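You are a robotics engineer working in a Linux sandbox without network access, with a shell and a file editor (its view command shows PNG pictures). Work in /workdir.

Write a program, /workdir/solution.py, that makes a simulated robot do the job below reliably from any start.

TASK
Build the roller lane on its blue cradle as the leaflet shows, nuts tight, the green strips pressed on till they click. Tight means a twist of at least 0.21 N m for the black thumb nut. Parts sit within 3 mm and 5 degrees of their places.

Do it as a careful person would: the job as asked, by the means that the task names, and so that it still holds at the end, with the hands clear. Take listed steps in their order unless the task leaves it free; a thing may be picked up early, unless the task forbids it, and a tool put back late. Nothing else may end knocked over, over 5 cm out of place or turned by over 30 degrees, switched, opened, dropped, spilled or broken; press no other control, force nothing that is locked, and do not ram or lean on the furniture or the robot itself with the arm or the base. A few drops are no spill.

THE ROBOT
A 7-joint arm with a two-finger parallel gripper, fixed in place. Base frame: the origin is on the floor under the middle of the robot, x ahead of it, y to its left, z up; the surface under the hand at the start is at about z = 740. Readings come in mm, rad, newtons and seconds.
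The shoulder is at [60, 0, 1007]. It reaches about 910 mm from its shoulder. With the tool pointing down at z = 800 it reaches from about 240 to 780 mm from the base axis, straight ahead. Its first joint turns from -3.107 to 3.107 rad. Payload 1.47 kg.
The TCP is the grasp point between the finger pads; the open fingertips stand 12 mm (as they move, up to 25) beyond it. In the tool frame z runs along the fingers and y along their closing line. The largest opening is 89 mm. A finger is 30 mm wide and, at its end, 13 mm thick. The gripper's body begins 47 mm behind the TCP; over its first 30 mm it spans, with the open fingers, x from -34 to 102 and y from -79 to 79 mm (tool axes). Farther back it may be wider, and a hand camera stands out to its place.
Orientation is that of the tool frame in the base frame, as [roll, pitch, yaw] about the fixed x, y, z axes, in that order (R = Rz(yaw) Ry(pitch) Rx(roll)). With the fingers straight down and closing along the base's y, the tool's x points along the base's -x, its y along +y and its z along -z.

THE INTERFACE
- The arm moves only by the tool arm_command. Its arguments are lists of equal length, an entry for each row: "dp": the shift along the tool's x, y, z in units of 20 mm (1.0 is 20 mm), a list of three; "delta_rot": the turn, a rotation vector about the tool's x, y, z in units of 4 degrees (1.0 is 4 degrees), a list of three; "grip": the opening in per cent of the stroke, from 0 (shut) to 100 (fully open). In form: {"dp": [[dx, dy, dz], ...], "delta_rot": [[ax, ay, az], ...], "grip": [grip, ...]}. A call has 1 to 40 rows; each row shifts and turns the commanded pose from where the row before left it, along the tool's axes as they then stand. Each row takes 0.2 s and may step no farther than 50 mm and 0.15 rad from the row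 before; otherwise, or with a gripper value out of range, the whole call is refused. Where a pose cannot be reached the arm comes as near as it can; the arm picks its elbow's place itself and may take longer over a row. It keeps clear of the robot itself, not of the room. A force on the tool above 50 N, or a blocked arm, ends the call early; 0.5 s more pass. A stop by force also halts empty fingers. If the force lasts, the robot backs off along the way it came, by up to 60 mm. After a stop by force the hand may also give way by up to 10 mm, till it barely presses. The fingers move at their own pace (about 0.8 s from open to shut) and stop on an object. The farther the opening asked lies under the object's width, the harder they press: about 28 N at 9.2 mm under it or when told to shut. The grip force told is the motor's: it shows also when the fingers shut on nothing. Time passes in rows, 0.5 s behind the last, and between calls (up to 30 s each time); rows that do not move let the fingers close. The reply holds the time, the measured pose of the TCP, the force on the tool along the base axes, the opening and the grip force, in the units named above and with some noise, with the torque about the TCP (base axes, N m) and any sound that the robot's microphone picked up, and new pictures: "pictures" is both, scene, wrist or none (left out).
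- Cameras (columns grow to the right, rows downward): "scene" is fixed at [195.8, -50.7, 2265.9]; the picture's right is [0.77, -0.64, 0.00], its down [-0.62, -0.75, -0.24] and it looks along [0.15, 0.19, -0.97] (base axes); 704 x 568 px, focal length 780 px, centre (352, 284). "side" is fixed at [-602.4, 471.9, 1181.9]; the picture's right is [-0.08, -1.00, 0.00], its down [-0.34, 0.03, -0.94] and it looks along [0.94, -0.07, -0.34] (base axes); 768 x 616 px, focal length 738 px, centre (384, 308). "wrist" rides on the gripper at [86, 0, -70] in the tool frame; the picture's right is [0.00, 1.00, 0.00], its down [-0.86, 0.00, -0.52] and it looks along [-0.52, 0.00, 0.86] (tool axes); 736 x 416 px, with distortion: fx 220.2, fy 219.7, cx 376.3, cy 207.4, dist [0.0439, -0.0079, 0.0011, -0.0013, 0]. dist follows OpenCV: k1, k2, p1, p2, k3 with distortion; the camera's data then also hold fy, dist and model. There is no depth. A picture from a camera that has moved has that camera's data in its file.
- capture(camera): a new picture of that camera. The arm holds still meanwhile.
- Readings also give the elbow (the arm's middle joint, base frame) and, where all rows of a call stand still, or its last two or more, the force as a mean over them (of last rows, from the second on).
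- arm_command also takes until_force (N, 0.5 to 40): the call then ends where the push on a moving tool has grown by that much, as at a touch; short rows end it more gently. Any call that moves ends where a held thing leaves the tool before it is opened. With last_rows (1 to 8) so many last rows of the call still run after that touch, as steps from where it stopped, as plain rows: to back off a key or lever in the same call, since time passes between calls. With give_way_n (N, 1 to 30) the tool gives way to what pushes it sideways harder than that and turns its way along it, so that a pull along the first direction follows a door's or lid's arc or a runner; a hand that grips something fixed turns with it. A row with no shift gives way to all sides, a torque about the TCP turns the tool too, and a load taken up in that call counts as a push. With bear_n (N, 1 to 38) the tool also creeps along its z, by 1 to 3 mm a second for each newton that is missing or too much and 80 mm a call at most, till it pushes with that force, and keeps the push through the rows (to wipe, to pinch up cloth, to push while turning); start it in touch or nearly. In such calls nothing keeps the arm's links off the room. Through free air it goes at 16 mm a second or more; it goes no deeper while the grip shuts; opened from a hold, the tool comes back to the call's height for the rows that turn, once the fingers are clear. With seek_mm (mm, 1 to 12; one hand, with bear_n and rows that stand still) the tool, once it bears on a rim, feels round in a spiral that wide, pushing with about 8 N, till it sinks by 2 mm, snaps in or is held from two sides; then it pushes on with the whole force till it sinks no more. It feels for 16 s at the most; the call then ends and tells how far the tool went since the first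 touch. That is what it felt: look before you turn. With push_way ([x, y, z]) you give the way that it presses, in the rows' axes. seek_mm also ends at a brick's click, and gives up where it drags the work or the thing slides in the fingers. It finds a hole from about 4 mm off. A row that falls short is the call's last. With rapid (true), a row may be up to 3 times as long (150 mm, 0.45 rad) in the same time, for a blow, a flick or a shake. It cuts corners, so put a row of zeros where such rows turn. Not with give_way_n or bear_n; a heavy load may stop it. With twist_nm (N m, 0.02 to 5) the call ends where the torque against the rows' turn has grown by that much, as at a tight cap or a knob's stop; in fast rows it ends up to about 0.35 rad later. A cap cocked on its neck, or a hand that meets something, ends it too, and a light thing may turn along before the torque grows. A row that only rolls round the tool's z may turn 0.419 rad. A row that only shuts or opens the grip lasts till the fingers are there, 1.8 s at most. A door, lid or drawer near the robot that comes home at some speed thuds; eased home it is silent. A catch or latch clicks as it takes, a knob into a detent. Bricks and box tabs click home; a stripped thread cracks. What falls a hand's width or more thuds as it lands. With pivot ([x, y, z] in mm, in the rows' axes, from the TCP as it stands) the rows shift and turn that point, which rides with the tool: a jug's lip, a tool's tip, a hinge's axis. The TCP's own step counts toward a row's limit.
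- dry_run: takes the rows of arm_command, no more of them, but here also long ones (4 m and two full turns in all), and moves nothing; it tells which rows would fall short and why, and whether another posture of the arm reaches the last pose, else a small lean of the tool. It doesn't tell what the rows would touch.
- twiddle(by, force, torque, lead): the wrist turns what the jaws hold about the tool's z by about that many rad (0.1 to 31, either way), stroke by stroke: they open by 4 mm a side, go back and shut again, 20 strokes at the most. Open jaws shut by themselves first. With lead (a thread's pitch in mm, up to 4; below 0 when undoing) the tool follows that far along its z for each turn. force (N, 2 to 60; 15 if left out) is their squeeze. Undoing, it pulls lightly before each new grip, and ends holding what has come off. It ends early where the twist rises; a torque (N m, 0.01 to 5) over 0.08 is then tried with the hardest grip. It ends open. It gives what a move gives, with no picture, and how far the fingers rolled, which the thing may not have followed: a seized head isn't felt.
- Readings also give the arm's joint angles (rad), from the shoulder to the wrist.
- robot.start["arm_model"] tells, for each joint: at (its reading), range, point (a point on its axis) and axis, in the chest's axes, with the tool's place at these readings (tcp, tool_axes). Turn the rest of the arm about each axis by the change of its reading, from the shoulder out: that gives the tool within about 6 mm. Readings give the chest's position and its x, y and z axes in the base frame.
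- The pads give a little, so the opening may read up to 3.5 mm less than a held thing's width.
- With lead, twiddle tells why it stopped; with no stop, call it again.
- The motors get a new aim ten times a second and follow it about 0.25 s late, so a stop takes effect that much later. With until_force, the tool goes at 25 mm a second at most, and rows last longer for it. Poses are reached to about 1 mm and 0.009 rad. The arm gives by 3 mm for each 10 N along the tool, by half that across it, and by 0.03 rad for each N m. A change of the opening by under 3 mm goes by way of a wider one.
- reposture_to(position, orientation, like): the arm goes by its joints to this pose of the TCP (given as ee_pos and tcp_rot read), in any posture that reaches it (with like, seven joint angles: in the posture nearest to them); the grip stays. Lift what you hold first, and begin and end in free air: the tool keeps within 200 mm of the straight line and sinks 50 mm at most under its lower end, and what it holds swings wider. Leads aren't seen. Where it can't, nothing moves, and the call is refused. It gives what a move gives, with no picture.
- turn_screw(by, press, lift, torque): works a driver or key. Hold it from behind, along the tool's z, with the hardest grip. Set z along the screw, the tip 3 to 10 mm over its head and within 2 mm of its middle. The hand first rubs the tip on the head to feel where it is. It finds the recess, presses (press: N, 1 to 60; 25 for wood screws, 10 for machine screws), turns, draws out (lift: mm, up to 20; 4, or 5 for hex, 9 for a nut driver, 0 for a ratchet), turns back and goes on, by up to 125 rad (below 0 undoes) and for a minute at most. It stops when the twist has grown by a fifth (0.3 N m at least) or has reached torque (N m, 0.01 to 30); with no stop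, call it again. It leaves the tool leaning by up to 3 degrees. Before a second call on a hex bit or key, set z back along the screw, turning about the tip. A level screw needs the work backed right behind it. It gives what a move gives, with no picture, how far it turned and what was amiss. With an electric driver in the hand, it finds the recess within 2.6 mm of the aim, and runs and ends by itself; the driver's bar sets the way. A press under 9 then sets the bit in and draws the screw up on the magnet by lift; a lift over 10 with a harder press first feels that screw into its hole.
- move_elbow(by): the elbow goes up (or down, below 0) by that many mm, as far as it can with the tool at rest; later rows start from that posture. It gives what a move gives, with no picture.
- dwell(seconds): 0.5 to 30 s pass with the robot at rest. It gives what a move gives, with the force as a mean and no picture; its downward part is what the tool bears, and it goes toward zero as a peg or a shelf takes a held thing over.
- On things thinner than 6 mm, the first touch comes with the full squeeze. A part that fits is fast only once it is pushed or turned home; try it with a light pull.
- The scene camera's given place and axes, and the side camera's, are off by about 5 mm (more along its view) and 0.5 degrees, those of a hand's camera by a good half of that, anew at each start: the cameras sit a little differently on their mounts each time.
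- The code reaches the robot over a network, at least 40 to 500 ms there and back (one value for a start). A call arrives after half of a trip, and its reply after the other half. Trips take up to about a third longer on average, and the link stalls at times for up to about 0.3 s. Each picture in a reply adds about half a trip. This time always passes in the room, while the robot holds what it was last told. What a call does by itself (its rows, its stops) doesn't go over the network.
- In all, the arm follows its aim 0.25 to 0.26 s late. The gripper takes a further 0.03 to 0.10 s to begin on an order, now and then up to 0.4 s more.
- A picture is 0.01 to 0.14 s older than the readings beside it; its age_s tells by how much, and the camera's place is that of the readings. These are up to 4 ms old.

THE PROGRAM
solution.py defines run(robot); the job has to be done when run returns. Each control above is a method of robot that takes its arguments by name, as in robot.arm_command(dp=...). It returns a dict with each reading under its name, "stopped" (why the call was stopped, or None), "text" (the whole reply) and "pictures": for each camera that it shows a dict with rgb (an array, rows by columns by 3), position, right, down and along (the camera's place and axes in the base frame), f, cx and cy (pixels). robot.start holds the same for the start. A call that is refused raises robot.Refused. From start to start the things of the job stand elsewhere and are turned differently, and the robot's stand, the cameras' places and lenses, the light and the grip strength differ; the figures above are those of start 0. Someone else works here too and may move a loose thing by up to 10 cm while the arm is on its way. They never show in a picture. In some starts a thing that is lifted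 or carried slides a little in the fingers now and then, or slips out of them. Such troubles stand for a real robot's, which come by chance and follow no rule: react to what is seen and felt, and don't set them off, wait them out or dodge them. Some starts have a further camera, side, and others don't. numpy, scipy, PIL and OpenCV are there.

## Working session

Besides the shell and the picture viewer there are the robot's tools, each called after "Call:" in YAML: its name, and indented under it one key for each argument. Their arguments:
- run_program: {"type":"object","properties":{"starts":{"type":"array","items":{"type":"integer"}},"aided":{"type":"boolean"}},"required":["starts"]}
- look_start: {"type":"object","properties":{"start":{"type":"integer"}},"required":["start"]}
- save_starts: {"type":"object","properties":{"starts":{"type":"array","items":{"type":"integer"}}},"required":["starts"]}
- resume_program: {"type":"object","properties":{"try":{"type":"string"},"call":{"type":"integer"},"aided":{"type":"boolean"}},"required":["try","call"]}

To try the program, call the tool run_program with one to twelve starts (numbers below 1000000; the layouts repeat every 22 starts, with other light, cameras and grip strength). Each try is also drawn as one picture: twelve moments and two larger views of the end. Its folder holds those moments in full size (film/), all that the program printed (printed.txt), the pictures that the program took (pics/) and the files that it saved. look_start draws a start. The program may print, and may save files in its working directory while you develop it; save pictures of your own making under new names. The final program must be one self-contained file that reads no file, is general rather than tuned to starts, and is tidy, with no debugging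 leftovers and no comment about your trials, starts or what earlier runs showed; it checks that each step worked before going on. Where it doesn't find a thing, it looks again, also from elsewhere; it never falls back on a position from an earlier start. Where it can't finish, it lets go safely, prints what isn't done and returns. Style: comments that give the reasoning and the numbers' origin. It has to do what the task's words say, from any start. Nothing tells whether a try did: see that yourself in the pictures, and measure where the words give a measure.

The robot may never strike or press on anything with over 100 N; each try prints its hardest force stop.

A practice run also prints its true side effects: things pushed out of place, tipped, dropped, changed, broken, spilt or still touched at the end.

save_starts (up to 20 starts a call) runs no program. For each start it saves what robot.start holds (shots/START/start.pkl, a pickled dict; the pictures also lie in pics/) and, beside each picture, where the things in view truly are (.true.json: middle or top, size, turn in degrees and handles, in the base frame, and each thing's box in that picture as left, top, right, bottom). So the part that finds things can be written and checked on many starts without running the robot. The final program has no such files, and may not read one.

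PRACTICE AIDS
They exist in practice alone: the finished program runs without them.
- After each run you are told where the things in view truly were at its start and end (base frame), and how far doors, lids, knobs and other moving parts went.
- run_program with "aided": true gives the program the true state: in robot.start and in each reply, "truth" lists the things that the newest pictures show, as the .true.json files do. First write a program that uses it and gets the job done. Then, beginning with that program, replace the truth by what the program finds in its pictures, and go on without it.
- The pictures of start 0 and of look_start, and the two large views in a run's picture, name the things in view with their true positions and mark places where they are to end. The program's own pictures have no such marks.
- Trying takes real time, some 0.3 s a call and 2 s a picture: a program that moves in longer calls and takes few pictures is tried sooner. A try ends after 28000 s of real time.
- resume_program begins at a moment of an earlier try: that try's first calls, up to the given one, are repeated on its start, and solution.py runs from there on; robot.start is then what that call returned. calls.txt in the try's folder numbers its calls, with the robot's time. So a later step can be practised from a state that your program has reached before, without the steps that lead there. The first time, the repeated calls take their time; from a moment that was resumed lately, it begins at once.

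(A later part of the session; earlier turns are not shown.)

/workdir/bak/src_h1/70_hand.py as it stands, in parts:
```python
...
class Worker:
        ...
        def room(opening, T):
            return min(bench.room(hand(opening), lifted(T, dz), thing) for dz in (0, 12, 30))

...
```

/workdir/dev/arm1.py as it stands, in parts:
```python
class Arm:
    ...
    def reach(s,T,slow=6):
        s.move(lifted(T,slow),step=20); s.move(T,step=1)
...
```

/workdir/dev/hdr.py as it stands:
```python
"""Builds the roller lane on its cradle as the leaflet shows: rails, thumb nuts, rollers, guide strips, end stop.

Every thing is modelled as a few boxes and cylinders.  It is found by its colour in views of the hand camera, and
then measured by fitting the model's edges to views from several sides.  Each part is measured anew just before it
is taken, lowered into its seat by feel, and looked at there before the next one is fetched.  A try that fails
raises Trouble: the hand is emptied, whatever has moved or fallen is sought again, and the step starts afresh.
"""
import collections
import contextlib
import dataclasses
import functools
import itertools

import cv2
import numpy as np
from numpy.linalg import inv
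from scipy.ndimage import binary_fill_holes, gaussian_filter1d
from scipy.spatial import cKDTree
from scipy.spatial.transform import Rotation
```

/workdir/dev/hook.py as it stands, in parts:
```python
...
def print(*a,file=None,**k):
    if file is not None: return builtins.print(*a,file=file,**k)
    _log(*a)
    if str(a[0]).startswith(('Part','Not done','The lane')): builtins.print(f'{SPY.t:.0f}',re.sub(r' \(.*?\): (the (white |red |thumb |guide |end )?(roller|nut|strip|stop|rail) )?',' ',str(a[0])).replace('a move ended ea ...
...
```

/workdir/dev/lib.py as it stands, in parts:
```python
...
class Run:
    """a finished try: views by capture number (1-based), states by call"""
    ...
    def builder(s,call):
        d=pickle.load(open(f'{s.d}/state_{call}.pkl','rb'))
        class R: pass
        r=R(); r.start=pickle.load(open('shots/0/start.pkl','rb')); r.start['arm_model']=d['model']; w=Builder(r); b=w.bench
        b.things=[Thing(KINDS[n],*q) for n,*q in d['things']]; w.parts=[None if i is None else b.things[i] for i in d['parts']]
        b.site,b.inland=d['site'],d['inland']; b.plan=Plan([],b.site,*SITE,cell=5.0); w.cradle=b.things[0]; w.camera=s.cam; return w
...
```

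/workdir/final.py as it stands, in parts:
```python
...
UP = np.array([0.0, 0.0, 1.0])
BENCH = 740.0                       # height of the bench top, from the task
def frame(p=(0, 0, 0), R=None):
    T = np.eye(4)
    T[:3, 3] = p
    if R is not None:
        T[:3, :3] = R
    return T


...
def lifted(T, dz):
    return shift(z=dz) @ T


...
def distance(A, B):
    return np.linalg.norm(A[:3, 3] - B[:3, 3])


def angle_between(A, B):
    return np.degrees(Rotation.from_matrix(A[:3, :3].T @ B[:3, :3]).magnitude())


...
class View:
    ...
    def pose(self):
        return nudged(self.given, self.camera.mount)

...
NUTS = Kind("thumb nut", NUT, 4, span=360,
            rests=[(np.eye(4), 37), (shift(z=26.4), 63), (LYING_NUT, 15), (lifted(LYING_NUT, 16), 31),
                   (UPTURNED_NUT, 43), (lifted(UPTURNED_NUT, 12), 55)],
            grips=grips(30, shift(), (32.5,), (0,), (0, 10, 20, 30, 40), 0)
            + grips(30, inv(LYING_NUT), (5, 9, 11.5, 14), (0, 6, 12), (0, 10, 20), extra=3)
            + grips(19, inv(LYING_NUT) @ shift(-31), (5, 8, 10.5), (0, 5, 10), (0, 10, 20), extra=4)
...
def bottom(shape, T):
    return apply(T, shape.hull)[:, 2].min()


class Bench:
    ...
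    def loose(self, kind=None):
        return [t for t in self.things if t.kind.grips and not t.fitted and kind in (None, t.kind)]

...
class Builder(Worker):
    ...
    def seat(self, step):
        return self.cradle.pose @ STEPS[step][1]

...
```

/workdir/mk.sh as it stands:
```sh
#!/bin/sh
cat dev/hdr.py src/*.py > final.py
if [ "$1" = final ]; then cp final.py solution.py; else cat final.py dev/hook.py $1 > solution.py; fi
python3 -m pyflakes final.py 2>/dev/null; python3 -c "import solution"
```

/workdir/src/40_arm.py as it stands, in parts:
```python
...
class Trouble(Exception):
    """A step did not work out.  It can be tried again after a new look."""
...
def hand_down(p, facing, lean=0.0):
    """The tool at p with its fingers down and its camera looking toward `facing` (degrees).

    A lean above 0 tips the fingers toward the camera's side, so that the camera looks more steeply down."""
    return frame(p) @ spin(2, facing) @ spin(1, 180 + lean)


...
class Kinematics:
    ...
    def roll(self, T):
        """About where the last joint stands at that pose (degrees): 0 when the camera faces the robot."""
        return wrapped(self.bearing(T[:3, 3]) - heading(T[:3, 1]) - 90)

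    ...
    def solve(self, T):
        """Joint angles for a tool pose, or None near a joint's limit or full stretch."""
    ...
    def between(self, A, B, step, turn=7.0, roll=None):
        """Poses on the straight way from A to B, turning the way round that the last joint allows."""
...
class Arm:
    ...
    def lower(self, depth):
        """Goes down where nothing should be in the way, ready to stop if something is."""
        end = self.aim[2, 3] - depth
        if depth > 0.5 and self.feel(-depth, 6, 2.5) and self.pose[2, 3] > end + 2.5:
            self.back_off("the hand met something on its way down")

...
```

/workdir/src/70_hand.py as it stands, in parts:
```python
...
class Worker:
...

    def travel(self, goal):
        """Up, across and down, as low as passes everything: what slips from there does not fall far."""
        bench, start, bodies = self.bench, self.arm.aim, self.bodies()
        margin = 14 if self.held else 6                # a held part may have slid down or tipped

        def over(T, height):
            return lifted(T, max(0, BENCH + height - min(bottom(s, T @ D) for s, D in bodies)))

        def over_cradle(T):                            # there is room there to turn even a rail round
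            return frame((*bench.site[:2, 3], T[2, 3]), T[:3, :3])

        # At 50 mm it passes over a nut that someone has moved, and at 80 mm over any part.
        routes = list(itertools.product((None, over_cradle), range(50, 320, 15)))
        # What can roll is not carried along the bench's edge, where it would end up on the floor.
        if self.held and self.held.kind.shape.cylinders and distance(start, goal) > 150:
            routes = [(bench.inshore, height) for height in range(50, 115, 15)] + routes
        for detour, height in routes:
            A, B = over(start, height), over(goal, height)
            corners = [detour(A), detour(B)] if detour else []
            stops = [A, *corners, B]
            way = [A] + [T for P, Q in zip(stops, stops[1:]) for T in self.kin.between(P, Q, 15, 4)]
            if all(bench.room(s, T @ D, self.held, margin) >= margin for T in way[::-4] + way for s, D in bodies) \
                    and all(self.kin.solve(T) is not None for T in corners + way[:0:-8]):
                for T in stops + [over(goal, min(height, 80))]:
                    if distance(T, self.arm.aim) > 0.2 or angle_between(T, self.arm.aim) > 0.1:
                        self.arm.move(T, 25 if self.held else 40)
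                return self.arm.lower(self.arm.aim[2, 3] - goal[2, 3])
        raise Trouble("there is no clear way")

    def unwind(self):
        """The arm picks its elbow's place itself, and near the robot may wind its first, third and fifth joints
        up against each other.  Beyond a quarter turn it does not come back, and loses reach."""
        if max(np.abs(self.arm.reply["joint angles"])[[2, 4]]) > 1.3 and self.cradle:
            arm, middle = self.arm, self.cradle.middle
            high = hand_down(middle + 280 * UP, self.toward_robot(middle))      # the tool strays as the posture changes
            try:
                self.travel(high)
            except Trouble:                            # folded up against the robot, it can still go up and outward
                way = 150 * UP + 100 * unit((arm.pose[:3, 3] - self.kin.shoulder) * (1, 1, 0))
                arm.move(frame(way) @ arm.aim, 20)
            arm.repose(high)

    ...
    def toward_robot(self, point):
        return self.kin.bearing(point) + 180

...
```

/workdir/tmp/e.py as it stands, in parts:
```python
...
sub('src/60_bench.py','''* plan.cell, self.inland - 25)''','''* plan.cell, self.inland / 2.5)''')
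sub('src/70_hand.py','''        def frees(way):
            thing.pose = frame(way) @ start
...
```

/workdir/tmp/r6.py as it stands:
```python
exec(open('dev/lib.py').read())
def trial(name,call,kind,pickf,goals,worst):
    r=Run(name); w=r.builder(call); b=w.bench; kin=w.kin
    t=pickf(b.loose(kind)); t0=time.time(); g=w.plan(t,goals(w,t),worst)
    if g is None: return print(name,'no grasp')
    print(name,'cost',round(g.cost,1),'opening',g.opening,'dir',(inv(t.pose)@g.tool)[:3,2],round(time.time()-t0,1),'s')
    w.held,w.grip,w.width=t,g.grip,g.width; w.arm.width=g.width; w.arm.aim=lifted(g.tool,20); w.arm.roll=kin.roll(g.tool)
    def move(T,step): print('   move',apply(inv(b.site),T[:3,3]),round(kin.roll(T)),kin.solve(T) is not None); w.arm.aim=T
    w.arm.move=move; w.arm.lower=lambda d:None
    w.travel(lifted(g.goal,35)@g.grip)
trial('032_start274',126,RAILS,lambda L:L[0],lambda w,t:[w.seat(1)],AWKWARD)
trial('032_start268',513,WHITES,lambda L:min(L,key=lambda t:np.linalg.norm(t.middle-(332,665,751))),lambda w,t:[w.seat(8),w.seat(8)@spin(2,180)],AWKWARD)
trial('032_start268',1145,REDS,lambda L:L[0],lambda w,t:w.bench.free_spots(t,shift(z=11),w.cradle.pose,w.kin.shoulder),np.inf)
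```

```bash
cd /workdir && export OMP_NUM_THREADS=1 OPENBLAS_NUM_THREADS=1 && cat > tmp/e4.py <<'E'
s=open('src/70_hand.py').read()
a=s.index('    def travel(self, goal):'); b=s.index('    def unwind(self):')
s=s[:a]+'''    def routes(self, goal):
        """Yields the ways to the goal that are clear, the best first: each its stops and poses to check the reach at.

        They go up, across and down, as low as passes everything: what slips from there does not fall far."""
        bench, start, bodies = self.bench, self.arm.aim, self.bodies()
        margin = 14 if self.held else 6                # a held part may have slid down or tipped

        def over(T, height):
            return lifted(T, max(0, BENCH + height - min(bottom(s, T @ D) for s, D in bodies)))

        def over_cradle(T):                            # there is room there to turn even a rail round
            return frame((*bench.site[:2, 3], T[2, 3]), T[:3, :3])

        # At 50 mm it passes over a nut that someone has moved, and at 80 mm over any part.
        choices = list(itertools.product((None, over_cradle), range(50, 320, 15)))
        # What can roll is not carried along the bench's edge, where it would end up on the floor.
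        if self.held and self.held.kind.shape.cylinders and distance(start, goal) > 150:
            choices = [(bench.inshore, height) for height in range(50, 115, 15)] + choices
        for detour, height in choices:
            A, B = over(start, height), over(goal, height)
            corners = [detour(A), detour(B)] if detour else []
            stops = [A, *corners, B]
            way = [A] + [T for P, Q in zip(stops, stops[1:]) for T in self.kin.between(P, Q, 15, 4)]
            if all(bench.room(s, T @ D, self.held, margin) >= margin for T in way[::-4] + way for s, D in bodies):
                yield stops + [over(goal, min(height, 80))], corners + way[:0:-8]

    def travel(self, goal):
        """Goes the first way that is surely in reach.  Else it goes the likeliest, as the arm's model is cautious."""
        best, fewest = None, np.inf
        for stops, checks in self.routes(goal):
            doubts = sum(self.kin.solve(T) is None for T in checks)
            if doubts < fewest:
                best, fewest = stops, doubts
            if not doubts:
                break
        if best is None:
            raise Trouble("there is no clear way")
        for T in best:
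            if distance(T, self.arm.aim) > 0.2 or angle_between(T, self.arm.aim) > 0.1:
                self.arm.move(T, 25 if self.held else 40)
        self.arm.lower(self.arm.aim[2, 3] - goal[2, 3])

'''+s[b:]
open('src/70_hand.py','w').write(s)
E
python3 tmp/e4.py; ./mk.sh; awk 'length>120{print FILENAME": "FNR}' src/*.py; cat >> tmp/r6.py <<'E'
r=Run('033_start296'); w=r.builder(371); b=w.bench; kin=w.kin; s=pickle.load(open('runs/033_start296/state_371.pkl','rb'))
w.arm.aim=s['aim']; w.arm.width=39
def move(T,step): print('   move',T[:3,3],round(kin.roll(T)),kin.solve(T) is not None); w.arm.aim=T
w.arm.move=move; w.arm.lower=lambda d:print('lower',d)
n=min(b.loose(NUTS),key=lambda t:distance(t.pose,w.seat(4))); top=n.pose[:3,3]+61*UP
t0=time.time(); w.travel(lifted(hand_down(top,w.toward_robot(top)),25)); print(time.time()-t0)
E
python3 tmp/r6.py; for d in runs/033_*; do grep -h "feel empty stopped\|UNWIND\|DRAG\|REFUSED\|Traceback" $d/log.txt | cut -c1-110 | sed "s/^/${d:14} /"; done
```

```text
032_start274 cost 0.8 opening 21 dir [ 0. -0. -1.] 0.1 s
   move [  2.94 207.97 114.05] -81 True
   move [  4.12 -49.24 114.4 ] 109 True
032_start268 cost 1.4 opening 34 dir [-0.  0. -1.] 0.2 s
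   move [-430.3   -72.66  108.31] 57 True
   move [-57.71 -16.08 108.03] 44 True
032_start268 cost 16.7 opening 52 dir [-0.6   0.38 -0.7 ] 6.6 s
   move [-419.08  207.82   98.63] -34 True
   move [193.35 133.12  98.2 ] -55 True
   move [258.88 -20.25 852.31] 0 False
lower 0.0
0.7621467113494873
288 1280 #725 p138 UNWIND [-0.019, 0.227, 0.518, 2.433, 1.646, 0.052, -1.96]
289 1030 #531 p91 UNWIND [-0.019, -0.154, 1.424, 2.356, 0.201, 0.817, 0.01]
290 1048 #604 p115 UNWIND [2.801, 0.415, -1.993, 2.925, -0.161, 0.03, 1.005]
290 1272 #751 p153 UNWIND [-1.595, 0.548, 0.255, 2.349, -1.684, -0.641, 0.382]
```

Call:
run_program:
  starts: [291,292,293,294,295,297,298,299,300,301,312,318]

```text
start 291: the program ran to its end; ended at 1833 s after 1058 calls; force stops 0; side effects: none; picture: runs/034_start291/film.png
truly, at the start (base frame, mm): blue lane cradle middle [340.0, -107.0, 757.0], turned -90.0 degrees; slotted rail middle [498.0, -76.0, 757.0], turned -88.0 degrees; slotted rail middle [601.0, -93.0, 757.0], turned -88.0 degrees; white roller middle [247.0, 322.0, 751.0], turned 53.0 degrees; white roller middle [350.0, 349.0, 756.0], turned -98.0 degrees; white roller middle [477.0, 156.0, 762.0], turned 0.0 degrees; white roller middle [583.0, 195.0, 751.0], turned -114.0 degrees; red brake roller middle [246.0, 171.0, 751.0], turned -94.0 degrees; white roller middle [333.0, 156.0, 762.0], turned 0.0 degrees; white roller middle [498.0, 335.0, 757.0], turned 114.0 degrees; red brake roller middle [459.0, 119.0, 751.0], turned 1.0 degrees; yellow end stop middle [574.0, -341.0, 782.0], turned -100.0 degrees; green guide strip middle [492.0, -425.0, 751.0], turned -174.0 degrees; green guide strip middle [375.0, -479.0, 751.0], turned 3.0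 degrees; black thumb nut middle [511.0, -530.0, 762.0], turned -32.0 degrees; black thumb nut middle [348.0, -311.0, 762.0], turned -95.0 degrees
truly, at the end (base frame, mm): blue lane cradle middle [336.0, -107.0, 757.0], turned -90.0 degrees; slotted rail middle [408.0, -69.0, 773.0], turned -90.0 degrees; slotted rail middle [264.0, -69.0, 773.0], turned 90.0 degrees; white roller middle [337.0, -49.0, 777.0], turned 0.0 degrees; white roller middle [338.0, -129.0, 777.0], turned -180.0 degrees; white roller middle [334.0, 31.0, 777.0], turned 0.0 degrees; white roller middle [337.0, -9.0, 777.0], turned 180.0 degrees; red brake roller middle [337.0, -89.0, 777.0], turned 180.0 degrees; white roller middle [335.0, 70.0, 777.0], turned 0.0 degrees; white roller middle [338.0, -169.0, 777.0], turned 0.0 degrees; red brake roller middle [338.0, -209.0, 777.0], turned 0.0 degrees; yellow end stop middle [337.0, -248.0, 781.0], turned -90.0 degrees; green guide strip middle [386.0, -69.0, 795.0], turned 90.0 degrees; green guide strip middle [286.0, -69.0, 795.0], turned -90.0 degrees; black thumb nut middle [415.0, 31.0, 781.0], turned 24.0 degrees; black thumb nut middle [415.0, -169.0, 781.0], turned -112.0 degrees
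237 Part 1 has slid in the fingers, or something lies in its sea
833 Part 6 row 1: the held thing left the tool; the commanded po
927 Part 6 had to be laid down and taken anew.
1469 Part 12 does not sit right.
1833 The lane is built.

start 292: the program ran to its end; ended at 1450 s after 832 calls; force stops 0; side effects: none; picture: runs/034_start292/film.png
truly, at the start (base frame, mm): blue lane cradle middle [387.0, 306.0, 757.0], turned -45.0 degrees; slotted rail middle [461.0, 442.0, 757.0], turned -42.0 degrees; slotted rail middle [426.0, 610.0, 757.0], turned 136.0 degrees; white roller middle [100.0, 394.0, 751.0], turned 132.0 degrees; white roller middle [75.0, 552.0, 762.0], turned 43.0 degrees; white roller middle [275.0, 549.0, 762.0], turned 43.0 degrees; white roller middle [212.0, 616.0, 762.0], turned 43.0 degrees; red brake roller middle [107.0, 518.0, 762.0], turned 43.0 degrees; white roller middle [48.0, 622.0, 751.0], turned 6.0 degrees; white roller middle [154.0, 774.0, 751.0], turned 3.0 degrees; red brake roller middle [244.0, 582.0, 762.0], turned 43.0 degrees; yellow end stop middle [573.0, 190.0, 782.0], turned -51.0 degrees; green guide strip middle [659.0, 137.0, 751.0], turned 49.0 degrees; green guide strip middle [698.0, 106.0, 751.0], turned 47.0 degrees; black thumb nut middle [661.0, 314.0, 762.0], turned 71.0 degrees; black thumb nut middle [764.0, -2.0, 762.0], turned -56.0 degrees
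truly, at the end (base frame, mm): blue lane cradle middle [386.0, 306.0, 757.0], turned -45.0 degrees; slotted rail middle [411.0, 382.0, 773.0], turned -45.0 degrees; slotted rail middle [310.0, 281.0, 773.0], turned 135.0 degrees; white roller middle [402.0, 289.0, 777.0], turned 45.0 degrees; white roller middle [317.0, 374.0, 777.0], turned 45.0 degrees; white roller middle [260.0, 430.0, 777.0], turned 45.0 degrees; white roller middle [289.0, 402.0, 777.0], turned 45.0 degrees; red brake roller middle [459.0, 233.0, 777.0], turned 45.0 degrees; white roller middle [346.0, 346.0, 777.0], turned 45.0 degrees; white roller middle [431.0, 261.0, 777.0], turned 45.0 degrees; red brake roller middle [374.0, 318.0, 777.0], turned 45.0 degrees; yellow end stop middle [486.0, 206.0, 781.0], turned -45.0 degrees; green guide strip middle [395.0, 367.0, 795.0], turned 135.0 degrees; green guide strip middle [325.0, 296.0, 795.0], turned 135.0 degrees; black thumb nut middle [487.0, 317.0, 781.0], turned 52.0 degrees; black thumb nut middle [345.0, 458.0, 781.0], turned -45.0 degrees
1164 Part 13 had to be laid down and taken anew.
1450 The lane is built.

start 293: the program ran to its end; ended at 1326 s after 782 calls; force stops 0; side effects: none; picture: runs/034_start293/film.png
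truly, at the start (base frame, mm): blue lane cradle middle [440.0, 43.0, 757.0], turned -90.0 degrees; slotted rail middle [582.0, 76.0, 757.0], turned -89.0 degrees; slotted rail middle [663.0, 127.0, 757.0], turned -85.0 degrees; white roller middle [402.0, 329.0, 762.0], turned 0.0 degrees; white roller middle [401.0, 421.0, 762.0], turned 0.0 degrees; white roller middle [680.0, 428.0, 751.0], turned 80.0 degrees; white roller middle [545.0, 376.0, 762.0], turned 0.0 degrees; red brake roller middle [401.0, 375.0, 762.0], turned 0.0 degrees; white roller middle [455.0, 506.0, 751.0], turned 12.0 degrees; white roller middle [550.0, 485.0, 756.0], turned 99.0 degrees; red brake roller middle [546.0, 330.0, 762.0], turned 0.0 degrees; yellow end stop middle [574.0, -187.0, 782.0], turned -57.0 degrees; green guide strip middle [531.0, -257.0, 751.0], turned -1.0 degrees; green guide strip middle [535.0, -372.0, 751.0], turned -29.0 degrees; black thumb nut middle [682.0, -186.0, 762.0], turned 84.0 degrees; black thumb nut middle [379.0, -198.0, 762.0], turned 22.0 degrees
truly, at the end (base frame, mm): blue lane cradle middle [438.0, 43.0, 757.0], turned -90.0 degrees; slotted rail middle [509.0, 80.0, 773.0], turned -90.0 degrees; slotted rail middle [366.0, 80.0, 773.0], turned 90.0 degrees; white roller middle [436.0, 220.0, 777.0], turned 0.0 degrees; white roller middle [437.0, 140.0, 777.0], turned 0.0 degrees; white roller middle [439.0, -20.0, 777.0], turned 0.0 degrees; white roller middle [438.0, 180.0, 777.0], turned 0.0 degrees; red brake roller middle [439.0, -60.0, 777.0], turned 0.0 degrees; white roller middle [438.0, 19.0, 777.0], turned 0.0 degrees; white roller middle [439.0, 99.0, 777.0], turned 0.0 degrees; red brake roller middle [439.0,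 60.0, 777.0], turned 0.0 degrees; yellow end stop middle [438.0, -98.0, 781.0], turned -90.0 degrees; green guide strip middle [387.0, 80.0, 795.0], turned 90.0 degrees; green guide strip middle [488.0, 80.0, 795.0], turned 90.0 degrees; black thumb nut middle [517.0, 180.0, 781.0], turned 95.0 degrees; black thumb nut middle [359.0, 180.0, 781.0], turned 33.0 degrees
1326 The lane is built.

start 294: the program ran to its end; ended at 1530 s after 926 calls; force stops 0; side effects: none; picture: runs/034_start294/film.png
truly, at the start (base frame, mm): blue lane cradle middle [390.0, -157.0, 757.0], turned -90.0 degrees; slotted rail middle [539.0, -133.0, 757.0], turned -93.0 degrees; slotted rail middle [619.0, -126.0, 757.0], turned -88.0 degrees; white roller middle [380.0, 43.0, 751.0], turned -160.0 degrees; white roller middle [395.0, 300.0, 751.0], turned 5.0 degrees; white roller middle [580.0, 323.0, 751.0], turned 170.0 degrees; white roller middle [637.0, 215.0, 751.0], turned -83.0 degrees; red brake roller middle [383.0, 198.0, 762.0], turned 0.0 degrees; white roller middle [383.0, 106.0, 762.0], turned 0.0 degrees; white roller middle [527.0, 244.0, 762.0], turned 0.0 degrees; red brake roller middle [527.0, 152.0, 762.0], turned 0.0 degrees; yellow end stop middle [600.0, -352.0, 782.0], turned -94.0 degrees; green guide strip middle [468.0, -485.0, 751.0], turned 4.0 degrees; green guide strip middle [439.0, -552.0, 751.0], turned 3.0 degrees; black thumb nut middle [499.0, -351.0, 762.0], turned 102.0 degrees; black thumb nut middle [326.0, -385.0, 762.0], turned -25.0 degrees
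truly, at the end (base frame, mm): blue lane cradle middle [389.0, -157.0, 757.0], turned -90.0 degrees; slotted rail middle [461.0, -120.0, 773.0], turned -90.0 degrees; slotted rail middle [317.0, -121.0, 773.0], turned 90.0 degrees; white roller middle [389.0, -180.0, 777.0], turned -180.0 degrees; white roller middle [389.0, -220.0, 777.0], turned 0.0 degrees; white roller middle [390.0, -100.0, 777.0], turned -180.0 degrees; white roller middle [390.0, -60.0, 777.0], turned -179.0 degrees; red brake roller middle [390.0, -260.0, 777.0], turned 0.0 degrees; white roller middle [389.0, 19.0, 777.0], turned 0.0 degrees; white roller middle [388.0, -21.0, 777.0], turned 0.0 degrees; red brake roller middle [390.0, -140.0, 777.0], turned 0.0 degrees; yellow end stop middle [389.0, -298.0, 781.0], turned -90.0 degrees; green guide strip middle [439.0, -120.0, 795.0], turned -90.0 degrees; green guide strip middle [339.0, -121.0, 795.0], turned -90.0 degrees; black thumb nut middle [468.0, -220.0, 781.0], turned 54.0 degrees; black thumb nut middle [310.0, -220.0, 781.0], turned -45.0 degrees
269 Part 2 was not under the hand.
640 Part 5 was not under the hand.
1342 Part 15 is not in the fingers.
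1530 The lane is built.

start 295: the program ran to its end; ended at 1565 s after 921 calls; force stops 0; side effects: none; picture: runs/034_start295/film.png
truly, at the start (base frame, mm): blue lane cradle middle [352.0, 341.0, 757.0], turned -45.0 degrees; slotted rail middle [426.0, 483.0, 757.0], turned -48.0 degrees; slotted rail middle [491.0, 544.0, 757.0], turned -52.0 degrees; white roller middle [128.0, 555.0, 762.0], turned 45.0 degrees; white roller middle [124.0, 799.0, 751.0], turned -100.0 degrees; white roller middle [234.0, 526.0, 751.0], turned 45.0 degrees; white roller middle [279.0, 740.0, 751.0], turned 148.0 degrees; red brake roller middle [96.0, 588.0, 762.0], turned 45.0 degrees; white roller middle [75.0, 475.0, 751.0], turned -47.0 degrees; white roller middle [70.0, 767.0, 751.0], turned 136.0 degrees; red brake roller middle [230.0, 657.0, 762.0], turned 45.0 degrees; yellow end stop middle [633.0, 285.0, 782.0], turned -32.0 degrees; green guide strip middle [619.0, 169.0, 751.0], turned 47.0 degrees; green guide strip middle [661.0, 115.0, 751.0], turned 37.0 degrees; black thumb nut middle [697.0, 339.0, 762.0], turned 25.0 degrees; black thumb nut middle [484.0, 110.0, 762.0], turned -113.0 degrees
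truly, at the end (base frame, mm): blue lane cradle middle [351.0, 340.0, 757.0], turned -45.0 degrees; slotted rail middle [376.0, 417.0, 773.0], turned -45.0 degrees; slotted rail middle [275.0, 315.0, 773.0], turned 135.0 degrees; white roller middle [227.0, 465.0, 777.0], turned 45.0 degrees; white roller middle [313.0, 381.0, 777.0], turned -135.0 degrees; white roller middle [283.0, 408.0, 777.0], turned 45.0 degrees; white roller middle [397.0, 295.0, 777.0], turned 45.0 degrees; red brake roller middle [425.0, 267.0, 777.0], turned 45.0 degrees; white roller middle [255.0, 437.0, 777.0], turned -135.0 degrees; white roller middle [369.0, 324.0, 777.0], turned 45.0 degrees; red brake roller middle [341.0, 352.0, 777.0], turned 45.0 degrees; yellow end stop middle [451.0, 240.0, 781.0], turned -45.0 degrees; green guide strip middle [361.0, 401.0, 795.0], turned 135.0 degrees; green guide strip middle [290.0, 330.0, 795.0], turned 135.0 degrees; black thumb nut middle [310.0, 493.0, 781.0], turned 37.0 degrees; black thumb nut middle [340.0, 240.0, 781.0], turned -129.0 degrees
235 Part 2 was not under the hand.
1200 Part 13 had to be laid down and taken anew.
1347 Part 15 row 3: the held thing left the tool; the commanded p
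1564 The lane is built.

start 297: the program ran to its end; ended at 2122 s after 1043 calls; force stops 0; side effects: none; picture: runs/034_start297/film.png
truly, at the start (base frame, mm): blue lane cradle middle [387.0, 235.0, 757.0], turned -45.0 degrees; slotted rail middle [474.0, 373.0, 757.0], turned -44.0 degrees; slotted rail middle [536.0, 409.0, 757.0], turned -44.0 degrees; white roller middle [163.0, 449.0, 762.0], turned 45.0 degrees; white roller middle [98.0, 514.0, 762.0], turned 45.0 degrees; white roller middle [255.0, 564.0, 760.0], turned -33.0 degrees; white roller middle [151.0, 575.0, 760.0], turned 135.0 degrees; red brake roller middle [373.0, 622.0, 751.0], turned -46.0 degrees; white roller middle [252.0, 355.0, 751.0], turned 68.0 degrees; white roller middle [197.0, 683.0, 751.0], turned 38.0 degrees; red brake roller middle [27.0, 535.0, 751.0], turned 32.0 degrees; yellow end stop middle [696.0, 217.0, 782.0], turned -49.0 degrees; green guide strip middle [776.0, 138.0, 751.0], turned 48.0 degrees; green guide strip middle [719.0, -47.0, 751.0], turned -116.0 degrees; black thumb nut middle [526.0, 84.0, 762.0], turned -155.0 degrees; black thumb nut middle [637.0, 139.0, 762.0], turned 135.0 degrees
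truly, at the end (base frame, mm): blue lane cradle middle [386.0, 235.0, 757.0], turned -45.0 degrees; slotted rail middle [411.0, 311.0, 773.0], turned -45.0 degrees; slotted rail middle [310.0, 209.0, 773.0], turned 135.0 degrees; white roller middle [261.0, 359.0, 777.0], turned 45.0 degrees; white roller middle [319.0, 303.0, 777.0], turned 45.0 degrees; white roller middle [290.0, 331.0, 777.0], turned -135.0 degrees; white roller middle [403.0, 218.0, 777.0], turned 45.0 degrees; red brake roller middle [375.0, 247.0, 777.0], turned -135.0 degrees; white roller middle [346.0, 275.0, 777.0], turned 45.0 degrees; white roller middle [431.0, 190.0, 777.0], turned 45.0 degrees; red brake roller middle [460.0, 162.0, 777.0], turned 45.0 degrees; yellow end stop middle [486.0, 134.0, 781.0], turned -45.0 degrees; green guide strip middle [396.0, 296.0, 795.0], turned -45.0 degrees; green guide strip middle [325.0, 225.0, 795.0], turned 135.0 degrees; black thumb nut middle [234.0, 276.0, 781.0], turned -173.0 degrees; black thumb nut middle [345.0, 387.0, 781.0], turned 117.0 degrees
132 Part 1 row 1: the held thing left the tool; the commanded po
202 Part 1 row 1: the held thing left the tool; the commanded po
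389 Part 2 row 1: the held thing left the tool; the commanded po
1550 Part 12 had to be laid down and taken anew.
1686 Part 13 had to be laid down and taken anew.
1736 Part 13 row 6: the held thing left the tool; the commanded p
2121 The lane is built.

start 298: the program ran to its end; ended at 1661 s after 933 calls; force stops 0; side effects: none; picture: runs/034_start298/film.png
truly, at the start (base frame, mm): blue lane cradle middle [422.0, 271.0, 757.0], turned -45.0 degrees; slotted rail middle [489.0, 399.0, 757.0], turned -44.0 degrees; slotted rail middle [564.0, 467.0, 757.0], turned 140.0 degrees; white roller middle [199.0, 484.0, 762.0], turned 45.0 degrees; white roller middle [47.0, 531.0, 751.0], turned -142.0 degrees; white roller middle [217.0, 694.0, 751.0], turned -145.0 degrees; white roller middle [300.0, 583.0, 760.0], turned -46.0 degrees; red brake roller middle [166.0, 517.0, 762.0], turned 45.0 degrees; white roller middle [258.0, 426.0, 758.0], turned -60.0 degrees; white roller middle [360.0, 698.0, 751.0], turned -18.0 degrees; red brake roller middle [112.0, 610.0, 756.0], turned -38.0 degrees; yellow end stop middle [733.0, 241.0, 782.0], turned -25.0 degrees; green guide strip middle [776.0, -32.0, 751.0], turned -129.0 degrees; green guide strip middle [695.0, 38.0, 751.0], turned 46.0 degrees; black thumb nut middle [638.0, 246.0, 762.0], turned 51.0 degrees; black thumb nut middle [567.0, 61.0, 762.0], turned 81.0 degrees
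truly, at the end (base frame, mm): blue lane cradle middle [421.0, 269.0, 757.0], turned -45.0 degrees; slotted rail middle [446.0, 345.0, 773.0], turned -45.0 degrees; slotted rail middle [344.0, 245.0, 773.0], turned 135.0 degrees; white roller middle [297.0, 395.0, 777.0], turned 44.0 degrees; white roller middle [353.0, 338.0, 777.0], turned -136.0 degrees; white roller middle [465.0, 224.0, 777.0], turned -135.0 degrees; white roller middle [325.0, 367.0, 777.0], turned -135.0 degrees; red brake roller middle [409.0, 281.0, 777.0], turned 45.0 degrees; white roller middle [381.0, 309.0, 777.0], turned -135.0 degrees; white roller middle [437.0, 252.0, 777.0], turned 45.0 degrees; red brake roller middle [494.0, 197.0, 777.0], turned -136.0 degrees; yellow end stop middle [520.0, 168.0, 781.0], turned -45.0 degrees; green guide strip middle [359.0, 260.0, 795.0], turned 135.0 degrees; green guide strip middle [431.0, 330.0, 795.0], turned -45.0 degrees; black thumb nut middle [521.0, 280.0, 781.0], turned 33.0 degrees; black thumb nut middle [409.0, 169.0, 781.0], turned 33.0 degrees
562 Part 5 was not under the hand.
958 Part 8 was not under the hand.
1250 Part 12 had to be laid down and taken anew.
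1368 Part 13 had to be laid down and taken anew.
1660 The lane is built.

start 299: the program ran to its end; ended at 1727 s after 916 calls; force stops 0; side effects: none; picture: runs/034_start299/film.png
truly, at the start (base frame, mm): blue lane cradle middle [390.0, -57.0, 757.0], turned -90.0 degrees; slotted rail middle [555.0, -74.0, 757.0], turned -89.0 degrees; slotted rail middle [628.0, -51.0, 757.0], turned 88.0 degrees; white roller middle [385.0, 355.0, 760.0], turned 55.0 degrees; white roller middle [284.0, 269.0, 751.0], turned -71.0 degrees; white roller middle [527.0, 206.0, 762.0], turned 0.0 degrees; white roller middle [527.0, 298.0, 762.0], turned 0.0 degrees; red brake roller middle [521.0, 420.0, 751.0], turned -23.0 degrees; white roller middle [333.0, 135.0, 751.0], turned 10.0 degrees; white roller middle [527.0, 344.0, 762.0], turned 0.0 degrees; red brake roller middle [527.0, 252.0, 762.0], turned 0.0 degrees; yellow end stop middle [522.0, -293.0, 782.0], turned -87.0 degrees; green guide strip middle [534.0, -348.0, 751.0], turned 0.0 degrees; green guide strip middle [429.0, -415.0, 751.0], turned 2.0 degrees; black thumb nut middle [366.0, -267.0, 762.0], turned -2.0 degrees; black thumb nut middle [433.0, -252.0, 762.0], turned 168.0 degrees
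truly, at the end (base frame, mm): blue lane cradle middle [389.0, -57.0, 757.0], turned -90.0 degrees; slotted rail middle [461.0, -21.0, 773.0], turned -90.0 degrees; slotted rail middle [318.0, -21.0, 773.0], turned 90.0 degrees; white roller middle [391.0, 0.0, 777.0], turned 0.0 degrees; white roller middle [391.0, 80.0, 777.0], turned -180.0 degrees; white roller middle [390.0, 120.0, 777.0], turned 0.0 degrees; white roller middle [391.0, 39.0, 777.0], turned 0.0 degrees; red brake roller middle [389.0, -161.0, 777.0], turned 0.0 degrees; white roller middle [390.0, -120.0, 777.0], turned 0.0 degrees; white roller middle [389.0, -81.0, 777.0], turned 0.0 degrees; red brake roller middle [390.0, -41.0, 777.0], turned 0.0 degrees; yellow end stop middle [389.0, -199.0, 781.0], turned -90.0 degrees; green guide strip middle [339.0, -21.0, 795.0], turned -90.0 degrees; green guide strip middle [440.0, -21.0, 795.0], turned -90.0 degrees; black thumb nut middle [311.0, 80.0, 781.0], turned 10.0 degrees; black thumb nut middle [468.0, -121.0, 781.0], turned 120.0 degrees
1212 Part 12 is not in the fingers.
1331 Part 13 is not in the fingers.
1727 The lane is built.

start 300: the program ran to its end; ended at 1828 s after 854 calls; force stops 0; side effects: none; picture: runs/034_start300/film.png
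truly, at the start (base frame, mm): blue lane cradle middle [440.0, 43.0, 757.0], turned -90.0 degrees; slotted rail middle [586.0, 53.0, 757.0], turned -86.0 degrees; slotted rail middle [676.0, 84.0, 757.0], turned -89.0 degrees; white roller middle [421.0, 298.0, 760.0], turned -101.0 degrees; white roller middle [550.0, 537.0, 751.0], turned -45.0 degrees; white roller middle [565.0, 296.0, 762.0], turned 4.0 degrees; white roller middle [558.0, 388.0, 762.0], turned 4.0 degrees; red brake roller middle [415.0, 378.0, 762.0], turned 4.0 degrees; white roller middle [430.0, 536.0, 751.0], turned -93.0 degrees; white roller middle [555.0, 434.0, 762.0], turned 4.0 degrees; red brake roller middle [673.0, 395.0, 751.0], turned -74.0 degrees; yellow end stop middle [570.0, -208.0, 782.0], turned -123.0 degrees; green guide strip middle [499.0, -291.0, 751.0], turned 0.0 degrees; green guide strip middle [500.0, -323.0, 751.0], turned 0.0 degrees; black thumb nut middle [409.0, -236.0, 762.0], turned 2.0 degrees; black thumb nut middle [536.0, -362.0, 762.0], turned 141.0 degrees
truly, at the end (base frame, mm): blue lane cradle middle [432.0, 45.0, 757.0], turned -91.0 degrees; slotted rail middle [504.0, 80.0, 773.0], turned -91.0 degrees; slotted rail middle [361.0, 84.0, 773.0], turned 88.0 degrees; white roller middle [437.0, 222.0, 777.0], turned 178.0 degrees; white roller middle [432.0, -18.0, 777.0], turned 179.0 degrees; white roller middle [436.0, 182.0, 777.0], turned -2.0 degrees; white roller middle [435.0, 142.0, 777.0], turned -2.0 degrees; red brake roller middle [433.0, 62.0, 777.0], turned -2.0 degrees; white roller middle [430.0, 23.0, 777.0], turned 178.0 degrees; white roller middle [433.0, 102.0, 777.0], turned -2.0 degrees; red brake roller middle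 [428.0, -57.0, 777.0], turned 178.0 degrees; yellow end stop middle [428.0, -96.0, 781.0], turned -92.0 degrees; green guide strip middle [483.0, 81.0, 795.0], turned 89.0 degrees; green guide strip middle [383.0, 84.0, 795.0], turned 89.0 degrees; black thumb nut middle [509.0, -20.0, 781.0], turned -19.0 degrees; black thumb nut middle [515.0, 180.0, 781.0], turned 153.0 degrees
1648 Part 15 was not under the hand.
1828 The lane is built.

start 301: the program ran to its end; ended at 1442 s after 846 calls; force stops 0; side effects: none; picture: runs/034_start301/film.png
truly, at the start (base frame, mm): blue lane cradle middle [401.0, 63.0, 757.0], turned -92.0 degrees; slotted rail middle [607.0, 74.0, 757.0], turned -90.0 degrees; slotted rail middle [696.0, 21.0, 757.0], turned -85.0 degrees; white roller middle [321.0, 313.0, 751.0], turned -58.0 degrees; white roller middle [423.0, 537.0, 751.0], turned 56.0 degrees; white roller middle [555.0, 328.0, 762.0], turned 1.0 degrees; white roller middle [703.0, 371.0, 751.0], turned 1.0 degrees; red brake roller middle [318.0, 481.0, 751.0], turned -67.0 degrees; white roller middle [528.0, 549.0, 751.0], turned -105.0 degrees; white roller middle [670.0, 457.0, 751.0], turned -99.0 degrees; red brake roller middle [554.0, 374.0, 762.0], turned 1.0 degrees; yellow end stop middle [589.0, -160.0, 782.0], turned -77.0 degrees; green guide strip middle [615.0, -267.0, 751.0], turned -11.0 degrees; green guide strip middle [530.0, -347.0, 751.0], turned -4.0 degrees; black thumb nut middle [358.0, -129.0, 762.0], turned -17.0 degrees; black thumb nut middle [440.0, -170.0, 762.0], turned -86.0 degrees
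truly, at the end (base frame, mm): blue lane cradle middle [401.0, 63.0, 757.0], turned -93.0 degrees; slotted rail middle [330.0, 104.0, 773.0], turned 87.0 degrees; slotted rail middle [474.0, 97.0, 773.0], turned -93.0 degrees; white roller middle [403.0, 121.0, 777.0], turned 177.0 degrees; white roller middle [406.0, 200.0, 777.0], turned -3.0 degrees; white roller middle [407.0, 241.0, 777.0], turned -3.0 degrees; white roller middle [404.0, 160.0, 777.0], turned -3.0 degrees; red brake roller middle [401.0, 81.0, 777.0], turned 177.0 degrees; white roller middle [399.0, 41.0, 777.0], turned 177.0 degrees; white roller middle [398.0, 1.0, 777.0], turned 177.0 degrees; red brake roller middle [396.0, -40.0, 777.0], turned -3.0 degrees; yellow end stop middle [395.0, -78.0, 781.0], turned -93.0 degrees; green guide strip middle [452.0, 98.0, 795.0], turned 87.0 degrees; green guide strip middle [352.0, 103.0, 795.0], turned 87.0 degrees; black thumb nut middle [319.0, 4.0, 781.0], turned -33.0 degrees; black thumb nut middle [477.0, -3.0, 781.0], turned -104.0 degrees
899 Part 8 was not under the hand.
1442 The lane is built.

start 312: the program ran to its end; ended at 1684 s after 898 calls; force stops 0; side effects: none; picture: runs/034_start312/film.png
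truly, at the start (base frame, mm): blue lane cradle middle [390.0, 193.0, 757.0], turned -90.0 degrees; slotted rail middle [538.0, 195.0, 757.0], turned -95.0 degrees; slotted rail middle [634.0, 202.0, 757.0], turned -94.0 degrees; white roller middle [410.0, 503.0, 760.0], turned 78.0 degrees; white roller middle [383.0, 594.0, 762.0], turned 0.0 degrees; white roller middle [287.0, 532.0, 751.0], turned -97.0 degrees; white roller middle [651.0, 537.0, 751.0], turned -143.0 degrees; red brake roller middle [490.0, 678.0, 751.0], turned -79.0 degrees; white roller middle [388.0, 395.0, 751.0], turned -155.0 degrees; white roller middle [332.0, 665.0, 751.0], turned -168.0 degrees; red brake roller middle [603.0, 656.0, 751.0], turned 110.0 degrees; yellow end stop middle [516.0, -97.0, 782.0], turned -114.0 degrees; green guide strip middle [487.0, -244.0, 751.0], turned 11.0 degrees; green guide strip middle [472.0, -177.0, 751.0], turned -1.0 degrees; black thumb nut middle [350.0, -22.0, 762.0], turned -83.0 degrees; black thumb nut middle [436.0, 0.0, 762.0], turned -76.0 degrees
truly, at the end (base frame, mm): blue lane cradle middle [388.0, 193.0, 757.0], turned -90.0 degrees; slotted rail middle [460.0, 230.0, 773.0], turned -90.0 degrees; slotted rail middle [316.0, 231.0, 773.0], turned 90.0 degrees; white roller middle [388.0, 131.0, 777.0], turned 0.0 degrees; white roller middle [388.0, 331.0, 777.0], turned 0.0 degrees; white roller middle [387.0, 371.0, 777.0], turned 180.0 degrees; white roller middle [389.0, 170.0, 777.0], turned 180.0 degrees; red brake roller middle [387.0, 211.0, 777.0], turned 180.0 degrees; white roller middle [387.0, 290.0, 777.0], turned 180.0 degrees; white roller middle [388.0, 251.0, 777.0], turned 180.0 degrees; red brake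 roller middle [387.0, 91.0, 777.0], turned 0.0 degrees; yellow end stop middle [387.0, 52.0, 781.0], turned -90.0 degrees; green guide strip middle [338.0, 231.0, 795.0], turned 90.0 degrees; green guide strip middle [438.0, 230.0, 795.0], turned 90.0 degrees; black thumb nut middle [467.0, 130.0, 781.0], turned -100.0 degrees; black thumb nut middle [309.0, 330.0, 781.0], turned -4.0 degrees
1321 Part 13 had to be laid down and taken anew.
1440 Part 14 had to be laid down and taken anew.
1684 The lane is built.

start 318: the program ran to its end; ended at 1598 s after 973 calls; force stops 0; side effects: none; picture: runs/034_start318/film.png
truly, at the start (base frame, mm): blue lane cradle middle [340.0, 43.0, 757.0], turned -90.0 degrees; slotted rail middle [494.0, 89.0, 757.0], turned -91.0 degrees; slotted rail middle [569.0, 80.0, 757.0], turned -90.0 degrees; white roller middle [333.0, 352.0, 762.0], turned 0.0 degrees; white roller middle [457.0, 405.0, 760.0], turned -100.0 degrees; white roller middle [477.0, 306.0, 762.0], turned 0.0 degrees; white roller middle [241.0, 287.0, 751.0], turned -76.0 degrees; red brake roller middle [333.0, 398.0, 762.0], turned 0.0 degrees; white roller middle [324.0, 537.0, 751.0], turned 146.0 degrees; white roller middle [467.0, 542.0, 751.0], turned 123.0 degrees; red brake roller middle [396.0, 243.0, 751.0], turned -158.0 degrees; yellow end stop middle [521.0, -144.0, 782.0], turned -114.0 degrees; green guide strip middle [409.0, -452.0, 751.0], turned -15.0 degrees; green guide strip middle [574.0, -265.0, 751.0], turned -178.0 degrees; black thumb nut middle [252.0, -233.0, 762.0], turned 162.0 degrees; black thumb nut middle [367.0, -331.0, 762.0], turned 39.0 degrees
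truly, at the end (base frame, mm): blue lane cradle middle [337.0, 45.0, 757.0], turned -90.0 degrees; slotted rail middle [409.0, 82.0, 773.0], turned -90.0 degrees; slotted rail middle [266.0, 83.0, 773.0], turned 90.0 degrees; white roller middle [337.0, 223.0, 777.0], turned 0.0 degrees; white roller middle [338.0, -17.0, 777.0], turned -180.0 degrees; white roller middle [338.0, 183.0, 777.0], turned 0.0 degrees; white roller middle [339.0, 103.0, 777.0], turned 180.0 degrees; red brake roller middle [338.0, -57.0, 777.0], turned 0.0 degrees; white roller middle [336.0, 142.0, 777.0], turned 0.0 degrees; white roller middle [336.0, 23.0, 777.0], turned 0.0 degrees; red brake roller middle [338.0, 63.0, 777.0], turned 180.0 degrees; yellow end stop middle [338.0, -96.0, 781.0], turned -90.0 degrees; green guide strip middle [287.0, 83.0, 795.0], turned 90.0 degrees; green guide strip middle [388.0, 82.0, 795.0], turned -90.0 degrees; black thumb nut middle [258.0, -18.0, 781.0], turned -154.0 degrees; black thumb nut middle [416.0, 182.0, 781.0], turned 81.0 degrees
1210 Part 13 was not under the hand.
1274 Part 13 had to be laid down and taken anew.
1501 Part 16 is jammed and has to be taken anew.
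1598 The lane is built.
```

```bash
cd /workdir; ls; cat mk.sh; cp -r src bak/src_m; ls bak; for d in runs/034_*; do echo -n "$d snaps: "; grep -c 'heard: snap' $d/moves.txt; done
```

```text
bak
cols.pkl
dev
final.py
lay.py
mk.sh
o1.txt
o2.txt
pics
res.sh
runs
shots
solution.py
src
start0
t.png
tmp
tools_m.py
#!/bin/sh
cat dev/hdr.py src/*.py > final.py
if [ "$1" = final ]; then cp final.py solution.py; else cat final.py dev/hook.py $1 > solution.py; fi
python3 -m pyflakes final.py 2>/dev/null; python3 -c "import solution"
src_a
src_b
src_c
src_d
src_e
src_f
src_g
src_h0
src_h1
src_i
src_j
src_k
src_l
src_m
runs/034_start291 snaps: 2
runs/034_start292 snaps: 2
runs/034_start293 snaps: 2
runs/034_start294 snaps: 2
runs/034_start295 snaps: 2
runs/034_start297 snaps: 2
runs/034_start298 snaps: 2
runs/034_start299 snaps: 2
runs/034_start300 snaps: 2
runs/034_start301 snaps: 2
runs/034_start312 snaps: 2
runs/034_start318 snaps: 3
```

```bash
cd /workdir; cat runs/034_start318/printed.txt | cut -c1-220 | head -60; echo ------; cat runs/034_start291/printed.txt | cut -c1-220 | head -60
```

```text
1210 Part 13 was not under the hand.
1274 Part 13 had to be laid down and taken anew.
1501 Part 16 is jammed and has to be taken anew.
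1598 The lane is built.
------
237 Part 1 has slid in the fingers, or something lies in its sea
833 Part 6 row 1: the held thing left the tool; the commanded po
927 Part 6 had to be laid down and taken anew.
1469 Part 12 does not sit right.
1833 The lane is built.
```

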